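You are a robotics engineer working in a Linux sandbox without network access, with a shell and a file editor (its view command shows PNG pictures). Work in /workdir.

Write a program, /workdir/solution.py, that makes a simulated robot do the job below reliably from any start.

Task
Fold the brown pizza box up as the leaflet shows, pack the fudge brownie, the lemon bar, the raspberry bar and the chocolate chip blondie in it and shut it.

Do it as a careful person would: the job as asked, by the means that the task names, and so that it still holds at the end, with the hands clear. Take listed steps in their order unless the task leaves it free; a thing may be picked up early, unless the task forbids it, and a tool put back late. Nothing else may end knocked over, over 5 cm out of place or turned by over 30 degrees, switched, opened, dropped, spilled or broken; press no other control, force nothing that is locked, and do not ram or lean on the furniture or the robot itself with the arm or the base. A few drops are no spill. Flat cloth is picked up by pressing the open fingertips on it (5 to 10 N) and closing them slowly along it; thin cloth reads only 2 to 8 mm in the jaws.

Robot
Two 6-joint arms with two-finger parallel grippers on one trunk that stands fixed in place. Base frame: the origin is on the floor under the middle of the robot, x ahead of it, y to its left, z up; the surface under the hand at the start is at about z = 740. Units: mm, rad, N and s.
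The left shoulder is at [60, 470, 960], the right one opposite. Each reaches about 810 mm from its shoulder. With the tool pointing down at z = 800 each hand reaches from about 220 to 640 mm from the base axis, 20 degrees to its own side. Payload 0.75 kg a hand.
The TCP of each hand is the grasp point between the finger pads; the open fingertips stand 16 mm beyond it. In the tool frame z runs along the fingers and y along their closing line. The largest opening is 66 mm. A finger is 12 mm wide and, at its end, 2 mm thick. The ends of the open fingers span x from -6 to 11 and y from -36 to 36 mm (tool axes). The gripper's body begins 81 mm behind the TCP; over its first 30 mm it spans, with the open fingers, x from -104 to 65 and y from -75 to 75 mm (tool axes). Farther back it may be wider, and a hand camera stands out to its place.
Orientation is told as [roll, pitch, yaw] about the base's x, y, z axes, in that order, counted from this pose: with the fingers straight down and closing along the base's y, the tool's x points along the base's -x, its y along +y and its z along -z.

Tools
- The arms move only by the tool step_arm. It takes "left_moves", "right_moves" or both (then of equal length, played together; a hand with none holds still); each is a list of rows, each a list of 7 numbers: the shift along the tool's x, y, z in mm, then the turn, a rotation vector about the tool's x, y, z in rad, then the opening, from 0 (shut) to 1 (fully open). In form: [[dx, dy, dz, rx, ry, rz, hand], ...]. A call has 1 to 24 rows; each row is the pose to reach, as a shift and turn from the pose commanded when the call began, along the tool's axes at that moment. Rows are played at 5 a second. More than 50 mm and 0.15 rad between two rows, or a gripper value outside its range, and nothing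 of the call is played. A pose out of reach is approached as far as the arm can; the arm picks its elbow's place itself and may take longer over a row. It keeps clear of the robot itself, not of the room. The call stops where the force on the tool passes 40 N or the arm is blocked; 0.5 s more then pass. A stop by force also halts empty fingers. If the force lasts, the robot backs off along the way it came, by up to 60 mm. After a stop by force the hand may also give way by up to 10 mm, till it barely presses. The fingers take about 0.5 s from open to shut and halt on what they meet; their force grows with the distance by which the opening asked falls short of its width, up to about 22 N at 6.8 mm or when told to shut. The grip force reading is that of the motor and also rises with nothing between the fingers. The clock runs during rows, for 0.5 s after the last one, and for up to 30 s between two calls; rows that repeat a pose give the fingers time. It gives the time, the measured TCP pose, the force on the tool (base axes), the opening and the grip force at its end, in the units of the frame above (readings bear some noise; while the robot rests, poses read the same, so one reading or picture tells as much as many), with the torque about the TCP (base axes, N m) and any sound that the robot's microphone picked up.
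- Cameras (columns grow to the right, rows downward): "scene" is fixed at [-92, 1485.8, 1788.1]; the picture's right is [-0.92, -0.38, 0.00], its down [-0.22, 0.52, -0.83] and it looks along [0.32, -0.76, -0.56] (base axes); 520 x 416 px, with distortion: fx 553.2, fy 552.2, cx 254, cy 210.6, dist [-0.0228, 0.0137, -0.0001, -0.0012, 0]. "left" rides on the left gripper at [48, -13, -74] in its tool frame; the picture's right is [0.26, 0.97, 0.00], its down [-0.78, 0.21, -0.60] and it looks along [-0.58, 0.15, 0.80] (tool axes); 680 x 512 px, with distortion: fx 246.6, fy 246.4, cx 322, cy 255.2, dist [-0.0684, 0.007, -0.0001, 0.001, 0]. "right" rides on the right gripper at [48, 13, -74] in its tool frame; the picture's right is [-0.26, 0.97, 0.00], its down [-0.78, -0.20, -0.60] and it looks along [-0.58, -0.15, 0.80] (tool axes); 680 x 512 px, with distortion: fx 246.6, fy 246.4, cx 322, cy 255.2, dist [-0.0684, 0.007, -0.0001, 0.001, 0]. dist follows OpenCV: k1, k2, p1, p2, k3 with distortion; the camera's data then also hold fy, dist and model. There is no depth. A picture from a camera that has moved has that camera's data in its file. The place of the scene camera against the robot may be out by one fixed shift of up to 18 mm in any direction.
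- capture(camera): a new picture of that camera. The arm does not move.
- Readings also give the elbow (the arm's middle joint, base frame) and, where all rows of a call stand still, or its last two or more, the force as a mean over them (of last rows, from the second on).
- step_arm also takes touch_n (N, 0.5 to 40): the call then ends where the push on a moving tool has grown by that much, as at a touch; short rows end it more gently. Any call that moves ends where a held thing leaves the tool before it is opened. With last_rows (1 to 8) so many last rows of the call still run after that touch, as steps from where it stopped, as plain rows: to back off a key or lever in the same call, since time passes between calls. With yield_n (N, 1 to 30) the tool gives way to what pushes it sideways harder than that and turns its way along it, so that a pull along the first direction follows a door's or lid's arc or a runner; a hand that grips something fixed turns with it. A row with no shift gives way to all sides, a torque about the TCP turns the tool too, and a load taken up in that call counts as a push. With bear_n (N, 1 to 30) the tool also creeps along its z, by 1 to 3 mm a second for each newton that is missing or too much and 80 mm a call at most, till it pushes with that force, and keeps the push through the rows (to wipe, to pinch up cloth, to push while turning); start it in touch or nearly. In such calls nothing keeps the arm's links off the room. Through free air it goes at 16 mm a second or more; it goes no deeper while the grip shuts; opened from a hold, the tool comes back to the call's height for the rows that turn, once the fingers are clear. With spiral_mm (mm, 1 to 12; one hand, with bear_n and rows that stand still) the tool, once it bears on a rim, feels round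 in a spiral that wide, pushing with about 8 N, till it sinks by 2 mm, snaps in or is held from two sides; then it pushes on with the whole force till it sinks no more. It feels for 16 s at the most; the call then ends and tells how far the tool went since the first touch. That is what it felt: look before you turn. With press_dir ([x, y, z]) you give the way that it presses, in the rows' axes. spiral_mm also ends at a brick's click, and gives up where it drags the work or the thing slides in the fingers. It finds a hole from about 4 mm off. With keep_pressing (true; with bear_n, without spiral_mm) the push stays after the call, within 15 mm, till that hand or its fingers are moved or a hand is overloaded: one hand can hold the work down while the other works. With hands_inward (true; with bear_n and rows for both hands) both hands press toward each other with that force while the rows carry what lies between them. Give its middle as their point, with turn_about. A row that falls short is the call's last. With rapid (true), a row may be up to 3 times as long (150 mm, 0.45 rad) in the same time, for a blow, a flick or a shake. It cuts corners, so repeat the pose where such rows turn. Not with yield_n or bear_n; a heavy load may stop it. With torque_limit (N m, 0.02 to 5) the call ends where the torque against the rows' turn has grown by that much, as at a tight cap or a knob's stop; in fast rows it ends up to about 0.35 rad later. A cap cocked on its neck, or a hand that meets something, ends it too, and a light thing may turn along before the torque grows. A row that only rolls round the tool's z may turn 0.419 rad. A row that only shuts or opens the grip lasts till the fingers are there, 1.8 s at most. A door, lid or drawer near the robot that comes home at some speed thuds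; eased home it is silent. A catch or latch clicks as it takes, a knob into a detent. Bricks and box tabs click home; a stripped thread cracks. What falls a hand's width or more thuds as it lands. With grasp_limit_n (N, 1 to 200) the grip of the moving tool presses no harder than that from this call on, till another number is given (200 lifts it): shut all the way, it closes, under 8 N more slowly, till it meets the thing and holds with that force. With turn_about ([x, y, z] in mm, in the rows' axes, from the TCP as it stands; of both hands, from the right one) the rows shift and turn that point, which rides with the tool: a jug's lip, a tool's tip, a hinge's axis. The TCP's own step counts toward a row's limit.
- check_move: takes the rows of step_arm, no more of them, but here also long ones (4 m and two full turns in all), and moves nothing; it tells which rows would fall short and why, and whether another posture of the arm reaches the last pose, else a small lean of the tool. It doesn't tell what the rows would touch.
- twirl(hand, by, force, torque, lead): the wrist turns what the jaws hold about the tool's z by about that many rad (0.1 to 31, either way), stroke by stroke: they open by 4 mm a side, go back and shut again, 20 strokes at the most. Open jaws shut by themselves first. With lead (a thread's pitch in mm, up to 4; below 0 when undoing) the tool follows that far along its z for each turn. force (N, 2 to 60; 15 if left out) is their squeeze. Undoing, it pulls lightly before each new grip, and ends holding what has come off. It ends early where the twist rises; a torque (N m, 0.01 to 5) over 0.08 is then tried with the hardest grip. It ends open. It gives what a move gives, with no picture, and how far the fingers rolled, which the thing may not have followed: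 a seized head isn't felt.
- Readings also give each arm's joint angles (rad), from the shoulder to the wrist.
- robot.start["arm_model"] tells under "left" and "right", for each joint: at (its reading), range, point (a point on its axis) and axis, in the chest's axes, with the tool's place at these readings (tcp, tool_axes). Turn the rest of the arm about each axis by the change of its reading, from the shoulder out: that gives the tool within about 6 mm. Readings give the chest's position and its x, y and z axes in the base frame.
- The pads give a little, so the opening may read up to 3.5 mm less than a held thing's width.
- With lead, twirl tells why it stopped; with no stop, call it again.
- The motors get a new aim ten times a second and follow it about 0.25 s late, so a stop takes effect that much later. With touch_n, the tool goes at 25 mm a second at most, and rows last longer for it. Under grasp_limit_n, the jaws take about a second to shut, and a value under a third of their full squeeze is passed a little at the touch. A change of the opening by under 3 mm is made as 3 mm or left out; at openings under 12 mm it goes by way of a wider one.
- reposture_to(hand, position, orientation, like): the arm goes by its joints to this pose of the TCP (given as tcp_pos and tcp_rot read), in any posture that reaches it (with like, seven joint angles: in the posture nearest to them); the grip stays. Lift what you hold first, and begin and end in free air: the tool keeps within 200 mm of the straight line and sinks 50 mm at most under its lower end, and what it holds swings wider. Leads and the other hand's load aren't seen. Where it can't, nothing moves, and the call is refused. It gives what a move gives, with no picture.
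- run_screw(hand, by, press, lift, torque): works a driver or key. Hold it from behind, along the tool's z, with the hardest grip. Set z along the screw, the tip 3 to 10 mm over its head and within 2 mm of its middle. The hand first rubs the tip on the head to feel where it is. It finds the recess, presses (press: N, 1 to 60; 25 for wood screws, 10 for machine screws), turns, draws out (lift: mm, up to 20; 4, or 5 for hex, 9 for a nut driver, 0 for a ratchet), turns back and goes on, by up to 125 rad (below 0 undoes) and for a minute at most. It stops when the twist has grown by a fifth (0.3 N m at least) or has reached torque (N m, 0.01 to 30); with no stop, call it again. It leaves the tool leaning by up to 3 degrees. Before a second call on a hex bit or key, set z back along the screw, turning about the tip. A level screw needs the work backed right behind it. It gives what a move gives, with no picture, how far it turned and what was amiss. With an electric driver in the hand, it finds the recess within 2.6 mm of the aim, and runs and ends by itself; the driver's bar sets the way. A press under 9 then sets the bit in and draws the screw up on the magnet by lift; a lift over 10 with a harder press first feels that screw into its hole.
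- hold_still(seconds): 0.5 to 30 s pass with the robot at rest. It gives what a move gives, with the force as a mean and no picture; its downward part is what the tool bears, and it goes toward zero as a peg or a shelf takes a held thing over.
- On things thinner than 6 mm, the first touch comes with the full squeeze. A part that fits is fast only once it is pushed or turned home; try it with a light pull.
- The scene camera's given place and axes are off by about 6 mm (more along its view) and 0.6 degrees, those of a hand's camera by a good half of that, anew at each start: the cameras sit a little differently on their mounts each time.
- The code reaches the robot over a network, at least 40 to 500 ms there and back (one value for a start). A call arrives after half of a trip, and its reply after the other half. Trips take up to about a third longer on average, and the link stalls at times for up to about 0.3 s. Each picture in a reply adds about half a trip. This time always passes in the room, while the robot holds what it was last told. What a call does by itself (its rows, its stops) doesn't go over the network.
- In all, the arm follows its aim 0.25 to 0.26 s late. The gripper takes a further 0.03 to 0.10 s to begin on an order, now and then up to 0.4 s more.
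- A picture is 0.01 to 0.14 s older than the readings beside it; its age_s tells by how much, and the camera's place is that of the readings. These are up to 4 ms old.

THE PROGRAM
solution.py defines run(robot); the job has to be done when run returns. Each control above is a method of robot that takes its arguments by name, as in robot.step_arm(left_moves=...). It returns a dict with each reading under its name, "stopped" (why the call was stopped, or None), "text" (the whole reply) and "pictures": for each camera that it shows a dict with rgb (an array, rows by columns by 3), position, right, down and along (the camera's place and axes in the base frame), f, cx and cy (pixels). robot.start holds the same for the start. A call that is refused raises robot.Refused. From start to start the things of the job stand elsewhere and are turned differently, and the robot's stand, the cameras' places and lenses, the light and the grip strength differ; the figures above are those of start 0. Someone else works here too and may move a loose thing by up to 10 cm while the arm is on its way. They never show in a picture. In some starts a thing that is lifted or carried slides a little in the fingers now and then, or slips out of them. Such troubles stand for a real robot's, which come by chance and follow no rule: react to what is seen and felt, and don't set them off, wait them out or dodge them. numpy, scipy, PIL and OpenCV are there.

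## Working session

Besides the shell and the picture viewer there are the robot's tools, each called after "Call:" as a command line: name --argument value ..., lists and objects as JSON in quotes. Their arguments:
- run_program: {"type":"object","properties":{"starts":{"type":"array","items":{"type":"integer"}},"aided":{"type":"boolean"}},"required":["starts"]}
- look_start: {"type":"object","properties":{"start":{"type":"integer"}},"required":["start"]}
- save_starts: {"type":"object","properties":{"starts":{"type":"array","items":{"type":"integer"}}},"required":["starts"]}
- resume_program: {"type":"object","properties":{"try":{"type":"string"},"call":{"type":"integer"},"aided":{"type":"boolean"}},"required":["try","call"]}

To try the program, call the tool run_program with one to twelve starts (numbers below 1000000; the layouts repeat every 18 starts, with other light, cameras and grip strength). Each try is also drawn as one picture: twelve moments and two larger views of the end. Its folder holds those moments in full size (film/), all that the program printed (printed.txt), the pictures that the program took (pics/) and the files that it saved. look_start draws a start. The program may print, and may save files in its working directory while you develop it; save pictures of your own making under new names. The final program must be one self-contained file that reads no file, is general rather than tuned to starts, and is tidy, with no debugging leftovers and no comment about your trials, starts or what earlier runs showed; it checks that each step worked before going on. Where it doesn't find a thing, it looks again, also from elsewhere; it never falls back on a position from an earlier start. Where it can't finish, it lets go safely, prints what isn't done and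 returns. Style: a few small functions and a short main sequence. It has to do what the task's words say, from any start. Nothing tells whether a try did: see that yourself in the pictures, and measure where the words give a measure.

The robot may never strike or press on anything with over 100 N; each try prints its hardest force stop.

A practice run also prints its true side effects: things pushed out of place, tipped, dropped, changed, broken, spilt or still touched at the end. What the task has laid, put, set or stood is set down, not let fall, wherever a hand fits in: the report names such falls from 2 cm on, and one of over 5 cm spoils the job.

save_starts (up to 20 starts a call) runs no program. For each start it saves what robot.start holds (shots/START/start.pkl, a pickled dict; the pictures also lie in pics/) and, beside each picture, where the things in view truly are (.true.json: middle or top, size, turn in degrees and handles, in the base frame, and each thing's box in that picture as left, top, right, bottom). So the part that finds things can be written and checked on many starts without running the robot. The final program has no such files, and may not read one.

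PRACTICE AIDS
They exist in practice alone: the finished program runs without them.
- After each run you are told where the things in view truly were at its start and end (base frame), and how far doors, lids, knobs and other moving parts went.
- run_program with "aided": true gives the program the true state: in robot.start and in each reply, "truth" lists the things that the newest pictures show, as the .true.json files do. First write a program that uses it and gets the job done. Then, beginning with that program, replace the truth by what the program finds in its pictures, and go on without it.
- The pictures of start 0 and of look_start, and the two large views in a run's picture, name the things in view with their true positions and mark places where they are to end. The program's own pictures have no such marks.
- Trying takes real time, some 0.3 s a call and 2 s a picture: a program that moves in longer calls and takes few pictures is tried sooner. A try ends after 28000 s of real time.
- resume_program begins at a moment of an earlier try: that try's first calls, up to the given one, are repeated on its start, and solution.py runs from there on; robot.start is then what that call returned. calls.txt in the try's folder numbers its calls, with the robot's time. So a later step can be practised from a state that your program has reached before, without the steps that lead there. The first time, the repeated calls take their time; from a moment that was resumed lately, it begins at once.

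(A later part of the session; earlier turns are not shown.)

```bash
cd /workdir; cat src/hands.py src/front.py
```

```text
# ---------------------------------------------------------------- what the hands do to card
SIDES = {-1: 'left', 1: 'right'}


class Jaws:
    """Poses for jaws that close across a line on the box: x outward from the line, z up from the table."""

    def __init__(self, arm, box, point, out):
        self.frame = box.base @ pose(point, np.c_[out, np.cross(Z, out), Z])
        self.out, self.along = self.frame[:3, 0], self.frame[:3, 1]
        self.flip = -1 if cos(heading(self.along) - arm.away(self.frame[:3, 3])) > 0 else 1

    def tip(self, gap):
        """The outer fingertip in the tool's frame; the inner one for a gap below 0."""
        return np.array([0, self.flip * gap / 2, TIP])

    def outer(self, x, z, tilt=0, gap=0):
        """The outer fingertip at (x, z), the hand leaning inward by tilt."""
        return self.frame @ at([x, 0, z], turn(-Y, tilt) @ axes(-Z, self.flip * X), self.tip(gap))

    def inner(self, x, z, tilt, gap):
        return self.outer(x, z, tilt, -gap)

    def inner_x(self, T, gap):
        return xf(inv(self.frame) @ T, self.tip(-gap))[0]


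def steps(start, end, count):
    return np.linspace(start, end, count + 1)[1:]


def watch(right, box):
    """Put the right hand where it sees the box from the front, out of the left hand's way."""
    middle = np.r_[np.clip(box.base[:2, 3], (380, 130), (460, 280)), TABLE]
    right.travel(at(middle + (-60, -340, 230), leaning(42, 80, 15)))
    right.go(right.T, 66, grasp_limit_n=200)


def look(arm, box, point, out, height=115):
    """Find the box from above a point of it, and again from higher up if need be. Gives the jaws' poses there."""
    for lift in (0, 90, 170):
        arm.go(Jaws(arm, box, point, out).outer(10, height + lift), 66, step=40, grasp_limit_n=200)
        views = [a.view() for a in (arm, arm.other) if a.gap > 60]
        before = box.base[:3, 3]
        if box.locate(views, 24, 8) or box.locate(views, 130, 40):
            compare(box, views)  #D
            if norm(box.base[:3, 3] - before) < 50:
                return Jaws(arm, box, point, out)
        else: compare(box, views, 'LOST')  #D
    raise Trouble('the box is not where it can be seen')


def land(arm, jaws, x, gap, weight, nudge=0):
    """Set the outer fingertip on the table at x and lean till the inner one bears too. Gives that tilt and height."""
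    tilt = -4.
    arm.go(jaws.outer(x + nudge, 90, tilt, gap), gap)
    arm.travel(arm.T)
    arm.go(jaws.outer(x + nudge, 8, tilt, gap), step=14)
    if nudge:
        arm.follow(arm.line(jaws.outer(x + nudge, 2, tilt, gap), step=3))
        arm.go(jaws.outer(x, 1.5, tilt, gap), step=3)
    arm.go(jaws.outer(x, -1, tilt, gap), step=4)
    for share in (0.6, 1, 1):
        arm.press([(jaws.outer(x, -0.5, tilt, gap), gap)] * 2, -share * weight * Z, jaws.tip(20))
    while tilt < -1.5 and arm.moment @ jaws.along < 0.004 * arm.force[2]:
        tilt += 0.3
        arm.press([(jaws.outer(x, -0.5, tilt, gap), gap)] * 2, -weight * Z)
    return tilt, -0.5 - gap * sin(tilt)


def drag(arm, box, spot):
    """Slide the blank to a spot with both fingertips pressed on its floor."""
    jaws = look(arm, box, [0, 35, CARD], -Y)
    land(arm, jaws, 33, 66, 14)
    way = np.r_[(spot - box.base)[:2, 3], 0]
    path = arm.line(pose(way + 6 * unit(way)) @ arm.T, step=8)
    for first in range(0, len(path), 6):
        arm.press(path[first:first + 6], -14 * Z + 5.6 * unit(way))
    box.base = pose(way) @ box.base
    let_up(arm)


def let_up(arm):
    arm.load(-3 * Z)
    arm.go(arm.T, rest=1)
    arm.rise()


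def take_wall(arm, box, sx, spot=None):
    """Grip a side wall, which sets it upright, and slide the box by it to a spot."""
    jaws = look(arm, box, [sx * 91.4, 35, 0], sx * X)
    arm.go(jaws.outer(4, 75), 50)
    arm.travel(arm.T)
    arm.go(jaws.outer(4, 24), step=12)
    arm.go(jaws.outer(-2, 24, 5), 0, rest=6, grasp_limit_n=8)
    if spot is not None:
        arm.go(arm.T, rest=2, grasp_limit_n=16)
        goal = spot @ inv(box.base) @ arm.T
        arm.follow([(between(arm.T, goal, t), 0) for t in steps(0, 1, 2 * len(arm.line(goal)))])
        box.base = spot
    trace(arm, 'wall')  #D
    arm.go(arm.T, 30, rest=1)
    arm.rise(70)
    box.expect(SIDES[sx], 88, 5)


def plan_move(arm, box, touches, shove):
    """Where to slide the box for these touches: (bother left, bother saved, spot, wall to take it by or 0)."""
    plans = []
    for sx in [sx for sx, side in SIDES.items() if box[side] > 65] or [0]:
        grip = (arm, (sx * 91.4, 35, 24), -Z)
        spot, left, saved = box.room.best_spot(box, touches + [grip], shove, sx != 0)
        plans.append((left + arm.strain(box.point(*grip[1])[None], -Z[None])[0], saved, spot, sx))
    return min(plans, key=lambda plan: plan[0])


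def make_room(arm, box, touches, shove=0 * X):
    """Slide the box to where these touches are in easy reach and nothing is in the way."""
    for _ in range(4):
        left, saved, spot, sx = plan_move(arm, box, touches, shove)
        if saved >= 1.5: print(f'   plan {left:.1f} {saved:.1f}', spot[:2, 3], round(heading(spot[:3, 0])), sx)  #D
        if saved < 1.5:
            break
        take_wall(arm, box, sx, spot) if sx else drag(arm, box, spot)
        look(arm, box, [sx * 91.4, 35, 0], sx * X if sx else -Y)
    box.spot = box.base


def pry(arm, jaws, tilt, z, angle, end, least):
    """Pinch a low panel between its edge and the pinned inner fingertip and tip it up.

    The blank is pushed along a little as the hand leans, which keeps the edge on the outer finger.
    Gives the inner fingertip's place, the tilt, and whether the panel has folded between the jaws.
    """
    def pinch():
        arm.press([(arm.T, max(least, arm.gap - 18))] * 7, -26 * Z, grasp_limit_n=6)

    def rock(to, rows, squeeze=14):
        x = jaws.inner_x(arm.T, arm.gap)
        keys = steps((x, tilt), (x - 0.3 * max(to - tilt, 0) - (squeeze > 0 > tilt), to), rows)
        path = [(jaws.inner(u, z, a, arm.gap), max(least, arm.gap - squeeze)) for u, a in keys]
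        arm.press(path, -26 * Z - squeeze / 4 * jaws.out, jaws.tip(-60), grasp_limit_n=7.5)
        return to

    if angle < 3:  # Lifted a hair, the edge stays up by a millimetre, and the finger gets a deeper hold.
        level, wide = tilt, arm.gap
        pinch()
        tilt = rock(level + 2, 3)
        arm.press([(arm.T, min(wide + 3, 66))] * 4, -26 * Z)
        tilt = rock(level - 0.2, 3, 0)
    pinch()
    width = arm.gap
    stiff = [(a, 1) for a in np.arange(9, 20, 1.5)] if angle < 6 else [(15, 5)]
    for to, rows in [(2.5, 4), (7.5, 4), *stiff, (24, 6), (36, 9), (end, 7)]:
        tilt = rock(to, rows)
        if rows > 1: trace(arm, f'a{tilt:.0f}')  #D
        if arm.gap < width - 11:
            break
    return jaws.inner_x(arm.T, arm.gap), tilt, arm.gap < width - 11 and angle + tilt > 29


def stroke(arm, box, jaws, width, angle, peak, wait, apex=None):
    """Bend a panel once toward `peak` degrees, the inner fingertip pinning the card inside its crease."""
    reach = apex or width * cos(angle) + CARD / 2 * sin(angle)
    pin = min(63 - reach, 8 if apex else width - 3 if angle > 12 else 12)
    gap, rest = min(66, reach + pin + 4), 180 - peak
    end = 35 if pin > 45 else 40 if pin > 30 else 38 if apex and angle > 15 else 46
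    if peak > 90 + end:
        least = (pin * sin(rest) + CARD / 2 * (1 - cos(rest))) / sin(end + rest)
    else:
        least = (pin - width * cos(rest)) * cos(end) + width * sin(rest) * sin(end) + 1
    tilt, z = land(arm, jaws, reach - 4 if apex else gap - pin, gap, 26 if angle < 40 else 18, 12 if apex else 0)
    x = first = jaws.inner_x(arm.T, gap)
    folded = angle > 40
    if not folded:
        x, tilt, folded = pry(arm, jaws, tilt, z, angle, end, least)

    def lean(to, count, weight, **options):
        path = [(jaws.inner(x, z, a, g), g) for a, g in steps((tilt, arm.gap), to, count)]
        arm.press(path, -weight * Z, jaws.tip(-60), **options)
        trace(arm, f'f{to[0]:.0f}')  #D
        return to[0]

    if folded:
        half = max(tilt, 0.8 * end), 0.75 * arm.gap + 0.25 * least
        for key in (half, *steps(half, (end, least), 2)):
            tilt = lean(key, 6, 20, grasp_limit_n=14)
        arm.robot.hold_still(seconds=wait)
    arm.force_trim = 0
    lean((25 if folded else min(tilt, 36), 66), 9 if folded else 3, 10)
    slid = min(x - first + gap - reach - pin, 0) * jaws.out
    back = np.r_[(box.spot - box.base)[:2, 3], 0] - slid
    back *= min(1, 50 / norm(back))
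    if norm(back) > 8:
        arm.press(arm.line(pose(back) @ arm.T, step=7), -12 * Z + 5 * unit(back), jaws.tip(-60))
        slid = slid + back
    box.base = pose(slid) @ box.base
    if apex and angle > 15:
        arm.load(-3 * Z)
        arm.go(arm.T, rest=1)
        arm.load()
        arm.go(arm.T @ pose(-100 * Z), step=10)
    else:
        let_up(arm)


def crease_needs(arm, point, out, width):
    """The touches of a stroke, and how it shoves the box along."""
    return [(arm, point + (width + 4) * out, -Z), (arm, point - 20 * out + CARD * Z, sin(46) * out - cos(46) * Z)], -20 * out


def crease(arm, box, name, width, goal, peak):
    """Work a crease till its panel stays up at the goal by itself."""
    k = BLANK.names.index(name)
    point, out = np.r_[BLANK.outlines[k][:2].mean(0), 0], np.cross(Z, BLANK.axis[k])
    for tries in range(16):
        if not tries or norm((box.base - box.spot)[:3, 3]) > 40:
            make_room(arm, box, *crease_needs(arm, point, out, width))
        jaws = look(arm, box, point, out)
        angle = box[name] + (box['top'] if name == 'inner' else 0)
        if angle > goal:
            return
        if norm((box.base - box.spot)[:3, 3]) > 40:
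            continue
        apex = 53.2 * cos(angle) + max(0, 6.6 * cos(angle + box['top'])) + CARD / 2 if name == 'front' else None
        wait = 0.5 if name == 'flap' or angle < 40 and peak > 150 else 25
        stroke(arm, box, jaws, width, angle, peak, wait, apex)
        box.expect(name, 55, 30)
        if name == 'inner':
            box.expect('top', 5, 1)
        for other in ['inner', *SIDES.values()] if name == 'front' else []:
            box.expect(other)
        for ear in (' front ear', ' back ear') if name in SIDES.values() and angle > 40 else ():
            box.expect(name + ear, -12, 15)
    raise Trouble(f'the {name} crease does not stay folded')


def fold_sides(arm, box):
    """Fold up both side walls, first the one that is easier to get at."""
    def bother(sx):
        return plan_move(arm, box, *crease_needs(arm, sx * 91.4 * X, sx * X, 53))[0]

    for sx in sorted(SIDES, key=bother):
        crease(arm, box, SIDES[sx], 53, 84, 162)


def fold_ear(arm, box, sx, sy):
    """Pin the floor with one fingertip in a corner and sweep the ear round with the other."""
    name = SIDES[sx] + (' front ear' if sy < 0 else ' back ear')
    for _ in range(4):
        make_room(arm, box, [(arm, (sx * 76, sy * 62, CARD), -Z), (arm, (sx * 110, sy * 120, CARD), -Z)])
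        look(arm, box, [sx * 60, sy * 80, 0], sy * Y, 130)
        if box[name] > 62:
            return
        pin = np.array([sx * 76.4, sy * 62.3, CARD])
        flip = Jaws(arm, box, pin, sy * Y).flip

        def held(swing, gap, z=-0.5):
            out = np.array([-sx * cos(swing), -sy * sin(swing), 0])
            return box.base @ at(pin + z * Z, turn(np.cross(out, Z), 5) @ axes(-Z, flip * out), (0, -flip * gap / 2, TIP))

        def sweep(keys):
            for start, end in zip(keys, keys[1:]):
                arm.press([(held(*key), key[1]) for key in steps(start, end, 5)], -13 * Z, (0, -20 * flip, TIP))

        arm.travel(held(-132, 66, 90))
        arm.go(held(-132, 66, 8), step=14)
        arm.go(held(-132, 66, -1), step=4)
        for _ in range(2):
            arm.press([(held(-132, 66), 66)] * 2, -13 * Z, (0, -20 * flip, TIP))
        sweep([(-132, 66), (-110, 60), (-85, 45), (-65, 28), (-48, 14), (-43, 4)])
        trace(arm, 'in')  #D
        arm.robot.hold_still(seconds=30)
        sweep([(-43, arm.gap + 3), (-60, 26), (-85, 46), (-120, 60)])
        arm.rise(80)
        box.expect(name, 60, 30)
        box.expect(name.split()[0], 76)
    raise Trouble(f'the {name} does not stay folded')


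# ---------------------------------------------------------------- the front wall
def prod(box, y, z, tilt, corner=11):
    """The shut right fingers at the front wall's left end; `corner` is 11 for their tip's lower one, -6 for the upper."""
    return box.base @ at([-65, y, z], leaning(tilt, 45), (corner, 0, TIP))


def pin_floor(arm, box, point):
    """Hold the box down with the shut fingers on its floor."""
    jaws = look(arm, box, point, -Y, 130)
    arm.go(jaws.outer(0, 70), 0)
    arm.travel(arm.T)
    arm.go(jaws.outer(0, 8), step=14)
    arm.go(jaws.outer(0, 0), step=4)
    for _ in range(2):
        arm.press([(arm.T, 0)] * 2, -16 * Z)


def bear_on_wall(right, box, weight):
    """Press the front wall's top down and a little inward; tells whether the tabs clicked."""
    push = -weight * Z + 0.25 * weight * box.base[:3, 1]
    return 'click' in right.press([(prod(box, -80, 57, 68), 0)] * 3, push, (15, 0, 0))['text']


def raise_front(left, right, box):
    """Push the front wall upright with the right hand, climb over its top and hold it there."""
    pin_floor(left, box, [-40, 25, CARD])
    right.go(right.T, 0)
    right.travel(prod(box, -190, 120, 56, -6))
    arc = [prod(box, -96.5 - 48 * cos(a) - 2.7 * sin(a), 1.35 + 48 * sin(a) - 2.7 * cos(a), 56, -6)
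           for a in np.linspace(box['front'] - 4, 91, 14)]
    right.go(pose(-15 * box.base[:3, 1]) @ arc[0], step=14)
    right.follow([(T, 0) for T in arc])
    trace(right, 'up')  #D
    right.robot.hold_still(seconds=15)
    for y, z, tilt in ((-103.5, 47, 62), (-99, 62.5, 66), (-92, 63.5, 68), (-80, 63, 68)):
        right.go(prod(box, y, z, tilt), step=3)
        trace(right, f'y{y}')  #D
    for weight in (8, 16, 23, 29, 32):
        bear_on_wall(right, box, weight)
        trace(right, f'N{weight}')  #D
    let_up(left)
    for name, angle in (('front', 90), ('top', 15), ('inner', 85)):
        box.expect(name, angle, 12)


def roll_in(left, right, box):
    """Turn the inner wall down with the left hand while the right one presses its tabs into their slots."""
    jaws = look(left, box, [52, -96.5, 0], -Y)
    left.go(jaws.outer(4, 85, 0, 50), 50)
    left.travel(left.T)
    keys = [(4, 85, 50), (4, 62, 50), (3, 50, 48), (3, 40, 43), (2.5, 30, 37), (2, 20, 24), (2, 15, 16)]
    keys += [(2, 15, gap) for gap in (13, 10, 7, 13, 10, 7)]
    for k, (start, end) in enumerate(zip(keys, keys[1:])):
        left.load(-2 * Z, jaws.tip(-40))
        reply = left.follow([(jaws.outer(x, z, 0, gap), gap) for x, z, gap in steps(start, end, 5)], grasp_limit_n=14)
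        trace(left, f'z{end[1]}')  #D
        if 'click' in reply['text'] or bear_on_wall(right, box, 32 if k < 9 else 36):
            break
        trace(right, 'R')  #D
    right.load()
    right.go(prod(box, -81, 80, 68), step=4)
    right.go(prod(box, -190, 130, 62))
    left.load()
    left.go(left.T, 66, rest=2)
    left.rise(100)


def lock_front(left, right, box):
    """Stand the front wall up and roll the inner wall over till its tabs hold."""
    for _ in range(4):
        make_room(left, box, [(left, (52, -96, 15), -Z), (left, (-40, 25, CARD), -Z),
                              (right, (-65, -135, 36), leaning(56, 45)[:, 2]), (right, (-65, -80, 40), leaning(68, 45)[:, 2])])
        for sx in SIDES:
            take_wall(left, box, sx)
        mark('square')  #D
        raise_front(left, right, box)
        mark('raised')  #D
        roll_in(left, right, box)
        watch(right, box)
        for name, angle in (('front', 80), ('top', 70), ('inner', 90)):
            box.expect(name, angle, 30)
        look(left, box, [0, -96.5, 0], -Y, 130)
        if box['front'] > 82 and box['top'] + box['inner'] > 160:
            return
        raise Trouble('once')  #D
    raise Trouble('the front wall does not lock')
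```

```bash
cd /workdir; cat src/blank.py src/box.py src/room.py src/survey.py src/view.py
```

```text
# ---------------------------------------------------------------- the blank
# Its own frame: x toward the right wall, y toward the lid, z up from the table.
CARD = 2.7


def panel_list():
    """(name, parent, outline laid flat); outlines run anticlockwise and begin with their crease."""
    def mirrored(points, sx, sy=1):
        points = np.array(points, float) * [sx, sy]
        return points if sx * sy > 0 else np.roll(points[::-1], 2, 0)

    def strip(y0, half0, y1, half1):
        return np.sign(y1 - y0) * np.array([(-half0, 0), (half0, 0), (half1, 0), (-half1, 0)]) \
            + np.outer([y0, y0, y1, y1], [0, 1])

    wall = [(91.4, 93.3), (91.4, -93.3), (144.5, -93.3), (144.5, 93.3)]
    ear = [(94.8, 93.3), (142.7, 93.3), (142.7, 134), (133, 153.8), (94.8, 153.8)]
    wing = [(85.6, 326.6), (85.6, 156.6), (95.6, 157.8), (107.8, 167.8), (121, 185.6), (130.8, 205), (130.8, 305.6)]
    tab = [(66.5, -208.6), (33, -208.6), (34, -211.3), (65.5, -211.3)]
    panels = [('floor', None, strip(-96.5, 91.4, 96.7, 91.4)),
              ('front', 'floor', strip(-96.5, 93, -149.7, 93)),
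              ('top', 'front', strip(-149.7, 91, -156.3, 90)),
              ('inner', 'top', strip(-156.3, 88.9, -208.6, 85.3)),
              ('back', 'floor', strip(96.7, 91.4, 149.7, 91.4)),
              ('lid', 'back', strip(149.7, 85.6, 331.8, 85.6)),
              ('flap', 'lid', strip(331.8, 82, 377.6, 70))]
    for side, sx in (('left', -1), ('right', 1)):
        panels += [(side, 'floor', mirrored(wall, sx)),
                   (side + ' front ear', side, mirrored(ear, sx, -1)),
                   (side + ' back ear', side, mirrored(ear, sx)),
                   (side + ' wing', 'lid', mirrored(wing, sx)),
                   (side + ' tab', 'inner', mirrored(tab, sx))]
    return panels


class Blank:
    """The panels as a tree of hinges, with points along their edges and on their faces."""

    def __init__(self):
        self.names, parents, self.outlines = zip(*panel_list())
        count = len(self.names)
        self.parent = [self.names.index(p) if p else -1 for p in parents]
        self.hinge = np.array([[*o[0], CARD / 2] for o in self.outlines])
        self.axis = np.array([unit([*(o[1] - o[0]), 0]) for o in self.outlines])
        self.moves = np.eye(count, dtype=bool)
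        for i in range(1, count):
            self.moves[:, i] |= self.moves[:, self.parent[i]]
        self.sides = np.zeros((count, 3, 7))
        edges = []
        for i, outline in enumerate(self.outlines):
            for k, (a, b) in enumerate(zip(outline, np.roll(outline, -1, 0))):
                along, steps = unit(b - a), int(norm(b - a) / 6)
                out = np.array([along[1], -along[0]])
                self.sides[i, :, k] = [*out, -out @ a]
                edges += [(i, *(a + (b - a) * (j + 0.5) / steps), CARD / 2, *out, 0) for j in range(steps)]
        edges = np.array(edges)
        self.owner, self.point, self.out = edges[:, 0].astype(int), edges[:, 1:4], edges[:, 4:]
        beside = self.flat_panel(self.point + 0.5 * self.out)
        self.crease = np.where(beside < 0, -1, np.maximum(beside, self.owner))
        grid = np.mgrid[-140:141:14, -203:378:14, 0:1].reshape(3, -1).T + CARD / 2 * Z
        owner = self.flat_panel(grid)
        self.face, self.face_owner = grid[owner >= 0], owner[owner >= 0]

    def within(self, xy):
        """Whether points (panel, point, 2) lie within their panel's outline."""
        return (xy @ self.sides[:, :2] + self.sides[:, 2:]).max(2) <= 0

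    def flat_panel(self, points):
        inside = self.within(points[None, :, :2])
        return np.where(inside.any(0), inside.argmax(0), -1)

    def frames(self, base, angles):
        """Where each panel is, for the floor's pose and the creases' angles (degrees)."""
        turns = Rot.from_rotvec(self.axis * np.radians(angles)[:, None]).as_matrix()
        frames = [base]
        for i in range(1, len(self.names)):
            frames.append(frames[self.parent[i]] @ pose(self.hinge[i] - turns[i] @ self.hinge[i], turns[i]))
        return np.array(frames)

    def hits(self, frames, eye, points):
        """How far along each ray from the eye (1 at its point) it meets each panel; inf where it misses."""
        origin = (eye - frames[:, None, :3, 3]) @ frames[:, :3, :3]
        rays = (points - eye) @ frames[:, :3, :3]
        far = (CARD / 2 - origin[..., 2]) / (rays[..., 2] + 1e-9)
        return np.where(self.within(origin[..., :2] + far[..., None] * rays[..., :2]) & (far > 0), far, np.inf)


def placed(frames, owner, points, shift=1):
    return np.einsum('nij,nj->ni', frames[owner, :3, :3], points) + shift * frames[owner, :3, 3]


# ---------------------------------------------------------------- finding the box
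TABLE = 740.0
EVERY_EDGE = np.ones(len(BLANK.owner), bool)


def on_table(x, y, yaw):
    return pose([x, y, TABLE], turn(Z, yaw))


def slide_to_fit(views, base, angles, span, swing):
    """Shift and turn the box on the table till card is where it should be and table is round it."""
    frames = BLANK.frames(base, angles)
    card = placed(frames, BLANK.face_owner, BLANK.face)
    around = xf(base, np.mgrid[-200:201:20, -270:440:20, 0:1].reshape(3, -1).T)
    tests = []
    for view in views:
        bare = around[np.isinf(BLANK.hits(frames, view.T[:3, 3], around).min(0))]
        tests.append((view, cv2.GaussianBlur((view.card - 0.5) * view.clear, (0, 0), 2.5),
                      xf(inv(base), np.r_[card, bare]), np.r_[np.ones(len(card)), -np.ones(len(bare))]))

    def score(B):
        return sum(view.read(image, view.pixels(xf(B, points))) @ signs for view, image, points, signs in tests)

    count = 4 if span > 60 else 2
    step = np.array([span, span, swing]) / count
    while step[0] > 2.5:
        moves = np.mgrid[(slice(-count, count + 1),) * 3].reshape(3, -1).T * step
        base = max((base @ pose([x, y, 0], turn(Z, yaw)) for x, y, yaw in moves), key=score)
        step, count = step / 2, 2 if step[0] > 12 else 1
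    return base


def fit_edges(views, base, angles, expected, spread, slack, reaches, chosen=EVERY_EDGE):
    """Refine the box's pose and creases on its edges; also how sure that is, and what share of them is found."""
    start, prior = base, 1 / np.r_[slack, spread] ** 2
    for reach in reaches:
        frames = BLANK.frames(base, angles)
        pivots = np.r_[[base[:3, 3]] * 3, placed(frames, np.arange(len(angles)), BLANK.hinge)]
        pins = np.radians(np.r_[base[:3, :3].T, placed(frames, np.arange(len(angles)), BLANK.axis, 0)])
        found = []
        for view in views:
            index, point, normal, outline, miss, strength = view.matches(frames, angles, chosen, reach)
            slope = np.stack([((view.pixels(point + 0.1 * e) - view.pixels(point)) * normal).sum(1) * 10
                              for e in (X, Y, Z)], 1)
            turning = np.einsum('nkj,nj->nk', np.cross(pins, point[:, None] - pivots), slope)
            turning[:, 3:] *= BLANK.moves[:, BLANK.owner[index]].T
            found.append((np.c_[slope @ base[:3, :3], turning], miss, strength > 0.3, outline))
        J, miss, good, outline = map(np.concatenate, zip(*found))
        noise, change = np.where(outline, 1.15, 2.8), np.zeros(len(prior))
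        for _ in range(3):
            weight = good / noise ** 2 / (1 + ((miss - J @ change) / (noise * (0.2 * reach + 0.3))) ** 2)
            sureness = J.T * weight @ J + np.diag(prior)
            pull = np.r_[offset(inv(base) @ start), expected - angles] * prior
            change = np.linalg.solve(sureness, J.T @ (weight * miss) + pull)
        base, angles = base @ nudged(change[:6]), angles + change[6:]
    return base, angles, sureness, (good & outline & (abs(miss) < 1.2)).sum() / max(outline.sum(), 80)


def scan_crease(views, base, angles, k, expected, spread):
    """The angle of crease k at which the panels that it carries best match the pictures."""
    def score(angle):
        tried = np.where(np.arange(len(angles)) == k, angle, angles)
        frames = BLANK.frames(base, tried)
        total = -2 * ((angle - expected) / spread) ** 2
        for view in views:
            _, _, pixel, normal, outline = view.edges(frames, tried, BLANK.moves[k, BLANK.owner])
            total += (view.strength(pixel, normal, outline, 2)[1].max(1) - 0.36) @ (1 + outline) + view.cover(frames) / 150
        return total

    lowest = -50 if 'ear' in BLANK.names[k] else -3
    return max(np.arange(max(expected - 2.5 * spread, lowest), min(expected + 2.5 * spread, 130), 2.5), key=score)


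class Box:
    """What is known of the box: the pose of its floor and the angle of each crease."""

    def __init__(self):
        self.base = self.spot = on_table(430, 220, 0)
        self.room = None
        self.angles, self.spread = np.zeros(len(BLANK.names)), np.full(len(BLANK.names), 0.2)

    def __getitem__(self, name):
        return self.angles[BLANK.names.index(name)]

    @property
    def yaw(self):
        return heading(self.base[:3, 0])

    def point(self, *local):
        return xf(self.base, local)

    def expect(self, name, angle=None, spread=8):
        k = BLANK.names.index(name)
        self.angles[k], self.spread[k] = self.angles[k] if angle is None else angle, spread

    def locate(self, views, span, swing):
        """Update from pictures if the box is found in them, this near to where it was."""
        self.before = self.base, self.angles.copy(), self.spread.copy()  #D
        slack, open_ = [30, 30, 0.6, 0.15, 0.15, 10], np.flatnonzero(self.spread > 6)
        base = slide_to_fit(views, on_table(*self.base[:2, 3], self.yaw), self.angles, span, swing)
        settled = ~BLANK.moves[open_].any(0)[BLANK.owner]
        base, angles, _, _ = fit_edges(views, base, self.angles, self.angles, self.spread, slack, (10, 5, 3), settled)
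        for k in 2 * sorted(open_, key=lambda k: -self.spread[k]):
            angles[k] = scan_crease(views, base, angles, k, self.angles[k], self.spread[k])
        base, angles, sureness, share = fit_edges(views, base, angles, self.angles, self.spread, slack, (5, 3, 2, 2))
        self.share = share  #D
        if share > 0.55:
            bent = np.where(self.spread > 0.3, 3, 0)
            self.base, self.angles, self.spread = base, angles, np.hypot(np.sqrt(np.diag(inv(sureness)))[6:], bent)
        return share > 0.55


# ---------------------------------------------------------------- room to work in
def from_above(views, points):
    """The colours of points (rows, columns, 3), mostly from the pictures that look straight down on them."""
    total, colour = 1e-9, 0
    for view in views:
        pixels, rays = view.pixels(points), unit(points - view.T[:3, 3])
        weight = (rays[..., 2:] ** 4) * ((view.read(view.clear, pixels) > 0.99) & (rays @ view.T[:3, 2] > 0.3))[..., None]
        total = total + weight
        colour = colour + weight * np.stack([view.read(view.rgb[..., k], pixels) for k in range(3)], -1)
    return (colour / total).astype(np.float32)


def square(size):
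    return np.ones((size, size), np.uint8)


class Room:
    """The table's front edge, and how far each place is from the things that stand about."""

    CELLS = np.mgrid[100:800:4, -500:900:4, TABLE:TABLE + 1].T[0].swapaxes(0, 1)

    def __init__(self, views, box):
        colour = from_above(views, self.CELLS)
        green = colour[..., 1]
        bare = (colour.min(2) > 0.8 * colour.max(2)) & (green > 0.72)
        bare &= green > 0.9 * cv2.morphologyEx(green, cv2.MORPH_CLOSE, square(5))
        card = BLANK.flat_panel(xf(inv(box.base), self.CELLS).reshape(-1, 3)).reshape(bare.shape) >= 0
        card = cv2.dilate(card.astype(np.uint8), square(5)) > 0
        x = self.CELLS[..., 0]
        ahead = ~card & (abs(self.CELLS[..., 1] - 200) < 400)
        self.edge = x[np.argmax((bare & ahead).sum(1) > 0.7 * ahead.sum(1)), 0]
        taken = (~bare & ~card & (x > self.edge + 24)).astype(np.uint8)
        _, label, stats, _ = cv2.connectedComponentsWithStats(taken)
        taken = cv2.morphologyEx(taken * (stats[label, cv2.CC_STAT_AREA] > 8), cv2.MORPH_CLOSE, square(9))
        taken |= np.maximum.accumulate(taken * (x > 500))
        self.gaps = 4 * (cv2.distanceTransform(1 - taken, cv2.DIST_L2, 5) - cv2.distanceTransform(taken, cv2.DIST_L2, 5))

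    def clearance(self, points):
        cells = (points[..., :2] - self.CELLS[0, 0, :2]) / 4
        return map_coordinates(self.gaps, [cells[..., 0], cells[..., 1]], order=1, mode='nearest')

    def bother(self, box, spots, touches, shove):
        """How badly the box would lie at each spot, for touches (arm, tip, pointing) that shove it along."""
        def spread(points, shift=1):
            return np.einsum('sij,nj->sni', spots[:, :3, :3], points) + shift * spots[:, None, :3, 3]

        card = placed(BLANK.frames(np.eye(4), box.angles), BLANK.owner, BLANK.point)[BLANK.crease < 0][::3]
        total = (14 - self.clearance(spread(np.r_[card, card + shove])).min(1)).clip(0) ** 2 / 64
        for arm, tip, pointing in touches:
            tips = spread([tip])[:, 0]
            total += arm.strain(tips, spread([pointing], 0)[:, 0])
            if tip[2] < 1:
                total += (np.maximum(22 - self.clearance(tips), self.edge + 20 - tips[:, 0]).clip(0) / 5) ** 2
        return total

    def best_spot(self, box, touches, shove, turning):
        """The best spot near the box for these touches, and how much bother it has and saves."""
        yaws = np.arange(-30, 21, 5) if turning else []
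        spots = np.array([box.base] + [on_table(x, y, yaw) for x in range(320, 541, 10) for y in range(60, 341, 10)
                                       for yaw in [box.yaw, *yaws]])
        corners = [(0, -200, 0, 1), (0, 350, 0, 1)]
        bother = self.bother(box, spots, touches, shove)
        bother += norm((spots - box.base) @ np.transpose(corners), axis=1).mean(1) / 150
        return spots[bother.argmin()], bother.min(), bother[0] - bother.min()


# ---------------------------------------------------------------- calibrating the arms on the flat blank
# Fingertip place over the blank's middle (x, y, z), then tilt, its heading and spin.
SURVEY = {'left': [(10, 210, 250, 20, -60, 20), (-30, 230, 160, 40, 100, 130), (10, -20, 180, 50, 60, -160),
                   (-100, -90, 140, 35, 0, 10), (-130, 110, 240, 45, -140, -170), (60, -20, 140, 40, -100, 150)],
          'right': [(-140, -150, 140, 45, 90, -40), (-90, -260, 150, 30, 20, 110), (-50, -260, 200, 60, 80, 40),
                    (-130, -220, 160, 40, 140, -160), (-50, -320, 240, 55, 80, -180)]}
ASIDE = {'left': at([350, 520, 1040], DOWN), 'right': at([350, -330, 1040], DOWN)}


def sight_flat(view, base, span, swing):
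    """Where the flat blank lies for a camera whose place is in doubt, and how surely; None if it is not found."""
    flat = np.zeros(len(BLANK.names))
    base = slide_to_fit([view], base, flat, span, swing)
    base, _, sureness, share = fit_edges([view], base, flat, flat, flat + 0.01, [30, 30, 30, 5, 5, 5], (14, 9, 6, 3, 2, 2))
    return (base, sureness[:6, :6]) if share > 0.62 else None


def calibrate(arms, sights, base):
    """Fit both arms' errors and the blank's place to the sights; tells how far each sight is from agreeing."""
    def chains(x):
        return {arm: Chain(*arm.model, error * ARM_ERROR) for arm, error in zip(arms, x[3:].reshape(2, -1))}

    def misfit(x):
        true, lying = chains(x), base @ pose([*x[:2], 0], turn(Z, x[2]))
        return np.array([weight @ offset(inv(arm.camera(true[arm], q) @ seen) @ lying) for arm, q, seen, weight in sights])

    x = least_squares(lambda x: np.r_[np.arcsinh(misfit(x).ravel() / 2) * 2, x[3:]], np.zeros(69), method='lm').x
    for arm, chain in chains(x).items():
        arm.true = chain
    return base @ pose([*x[:2], 0], turn(Z, x[2])), norm(misfit(x), axis=1)


def survey(arms, box):
    """Look at the blank from many sides, to learn where it and the hands truly are. Gives the pictures."""
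    arms[1].travel(ASIDE['right'])
    for _ in range(3):
        scene = View(arms[0].robot.capture(camera='scene')['pictures']['scene'], 'scene')
        box.base = slide_to_fit([scene], on_table(430, 220, 0), box.angles, 240, 48)
        middle = np.r_[np.clip(box.base[:2, 3], (370, 150), (450, 290)), TABLE]
        views, sights = [], []
        for arm in arms:
            for T in [at(middle + place[:3], leaning(*place[3:])) for place in SURVEY[arm.hand]] + [ASIDE[arm.hand]]:
                arm.travel(T)
                arm.go(arm.T)
                view = arm.view()
                views.append((arm, view))
                found = T is not ASIDE[arm.hand] and (sight_flat(view, box.base, 30, 6) or sight_flat(view, box.base, 130, 30))
                if found:
                    doubt = inv(found[1]) + np.diag([0.15] * 3 + [0.02] * 3) ** 2
                    sights.append((arm, view.q, inv(view.T) @ found[0], np.linalg.cholesky(inv(doubt)).T))
        while len(sights) >= 9:
            box.base, misfit = calibrate(arms, sights, box.base)
            print('misfit', misfit)  #D
            if misfit.max() < 8:
                for arm, view in views:
                    view.T = arm.camera(arm.true, view.q)
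                return [view for _, view in views]
            del sights[misfit.argmax()]
    raise Trouble('the flat box is not found')


# ---------------------------------------------------------------- pictures
BLANK = Blank()
FINGERS = [np.array([(-2, -0.42), (-0.27, -0.35), (-0.26, -0.2), (-0.73, 0.75), (-1.3, 1.5), (-2, 1.5)]),
           np.array([(0.33, -0.2), (1.05, 0.13), (2, 0.2), (2, 1.5), (0.7, 1.5), (0.35, 0.8), (0.22, -0.08)])]


def camera_pose(picture):
    return pose(picture['position'], nearest_rotation(np.c_[picture['right'], picture['down'], picture['along']]))


class View:
    """One picture, freed of its distortion, as maps of what matters for finding card."""

    def __init__(self, picture, camera):
        self.camera = camera
        self.K = np.array([[picture['f'], 0, picture['cx']], [0, picture['f'], picture['cy']], [0, 0, 1.]])
        lens = self.K + np.diag([0, picture['fy'] - picture['f'], 0])
        self.rgb = cv2.undistort(picture['rgb'].astype(np.float32), lens, np.array(picture['dist']), None, self.K)
        self.T = camera_pose(picture)
        pale = (self.rgb.min(2) > 0.72 * self.rgb.max(2)) & (self.rgb[..., 1] > 110)
        self.rgb /= np.median(self.rgb[pale], 0)
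        logs = np.log(cv2.GaussianBlur(self.rgb, (0, 0), 0.8) + 0.04)
        self.warm, self.grey, self.blue = logs[..., 0] - logs[..., 2], logs[..., 1], self.rgb[..., 2]
        hue = (logs[..., 0] - logs[..., 1]) / np.maximum(self.warm, 0.05)
        self.card = np.clip((self.warm - 0.2) / 0.2, 0, 1) * (abs(hue - 0.38) < 0.2)
        hidden = cv2.morphologyEx((self.rgb.max(2) < 0.22).astype(np.uint8), cv2.MORPH_OPEN, np.ones((7, 7)))
        for outline in FINGERS if camera != 'scene' else []:
            corners = outline * [1 if camera == 'left' else -1, 1] * self.K[0, 0] + self.K[:2, 2]
            cv2.fillPoly(hidden, [corners.astype(np.int32)], 1)
        self.clear = 1. - cv2.dilate(hidden, np.ones((7, 7)), borderValue=1)
        self.vote = ((self.card - (self.warm < 0.2)) * self.clear)[::2, ::2]

    def pixels(self, points):
        seen = (points - self.T[:3, 3]) @ self.T[:3, :3]
        return seen[..., :2] / np.maximum(seen[..., 2:], 1) * self.K[0, 0] + self.K[:2, 2]

    def rays(self, pixels):
        flat = (pixels - self.K[:2, 2]) / self.K[0, 0]
        return flat @ self.T[:3, :2].T + self.T[:3, 2]

    @staticmethod
    def read(image, pixels):
        return map_coordinates(image, [pixels[..., 1], pixels[..., 0]], order=1)

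    def cover(self, frames):
        """How many pixels of card the box's silhouette covers, less those of the table."""
        mask = np.zeros(self.vote.shape, np.uint8)
        for frame, outline in zip(frames, BLANK.outlines):
            corners = self.pixels(xf(frame, np.c_[outline, np.full(len(outline), CARD / 2)]))
            cv2.fillConvexPoly(mask, (corners.clip(-4000, 4000) * 4).astype(np.int32), 1, shift=3)
        return 4 * self.vote[mask > 0].sum()

    def edges(self, frames, angles, chosen):
        """Of the chosen edge points those in sight: (index, place, pixel, outward normal, against the table?)."""
        index = np.flatnonzero(chosen)
        owner, eye = BLANK.owner[index], self.T[:3, 3]
        point, out = placed(frames, owner, BLANK.point[index]), placed(frames, owner, BLANK.out[index], 0)
        face, crease = frames[owner, :3, 2], BLANK.crease[index]
        side = unit(np.cross(np.cross(face, out), point - eye))
        side *= np.where((side * out).sum(1) < 0, -1, 1)[:, None]
        pixel = self.pixels(point)
        normal = unit(side @ self.T[:3, :2])
        rim = point + CARD / 2 * np.where(crease[:, None] < 0, np.sign((side * face).sum(1))[:, None] * face, side)
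        beyond = eye + self.rays(self.pixels(rim) + 3 * normal)
        outline = np.isinf(BLANK.hits(frames, eye, beyond).min(0))
        covered = (1 - BLANK.hits(frames, eye, point).min(0)) * norm(point - eye, axis=1) > 5
        keep = ~covered & (self.read(self.clear, pixel) > 0.99) & (outline | (crease < 0) | (abs(angles[crease]) > 30))
        keep &= ~outline | (self.read(self.grey, self.pixels(rim) + 7 * normal) > -0.55)
        point = np.where(outline[:, None], rim, point)[keep]
        return index[keep], point, self.pixels(point), normal[keep], outline[keep]

    def strength(self, pixel, normal, outline, reach):
        """How much it looks like the edge (0 to 1) at each half pixel along each normal."""
        steps = np.arange(-reach - 3, reach + 3.1, 0.5)
        along = np.array([-2.5, 0, 2.5])[:, None, None, None] * (normal @ [[0, 1], [-1, 0]])[:, None]
        line = pixel[:, None] + steps[:, None] * normal[:, None]
        blue, grey = (self.read(image, line + along).mean(0) for image in (self.blue, self.grey))
        warm, clear = self.read(self.warm, line), self.read(self.clear, line)

        def rise(values, half):
            return values[:, 6 + half:values.shape[1] - 6 + half] - values[:, 6 - half:values.shape[1] - 6 - half]

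        against = rise(blue, 2).clip(0) / 0.25 * np.clip(-rise(warm, 5) / 0.25, 0, 1)
        shade = sum(abs(rise(np.roll(grey, k, 1), 2)) for k in (-3, -1, 1, 3)) / 4 / 0.12
        value = np.where(outline[:, None], against, shade) * clear[:, 6:-6]
        return steps[6:-6], value / (1 + value)

    def matches(self, frames, angles, chosen, reach):
        """Edge points in sight with the offset (pixels) of the edge found near each, and its strength."""
        index, point, pixel, normal, outline = self.edges(frames, angles, chosen)
        steps, value = self.strength(pixel, normal, outline, reach)
        best = (value * (1 - 0.4 * (steps / reach) ** 2)).argmax(1)
        top = value[np.arange(len(best)), best]
        peak = (value - 0.75 * top[:, None]).clip(0) * (abs(steps - steps[best, None]) < 2.2)
        return index, point, normal, outline, peak @ steps / (peak.sum(1) + 1e-9), top
```

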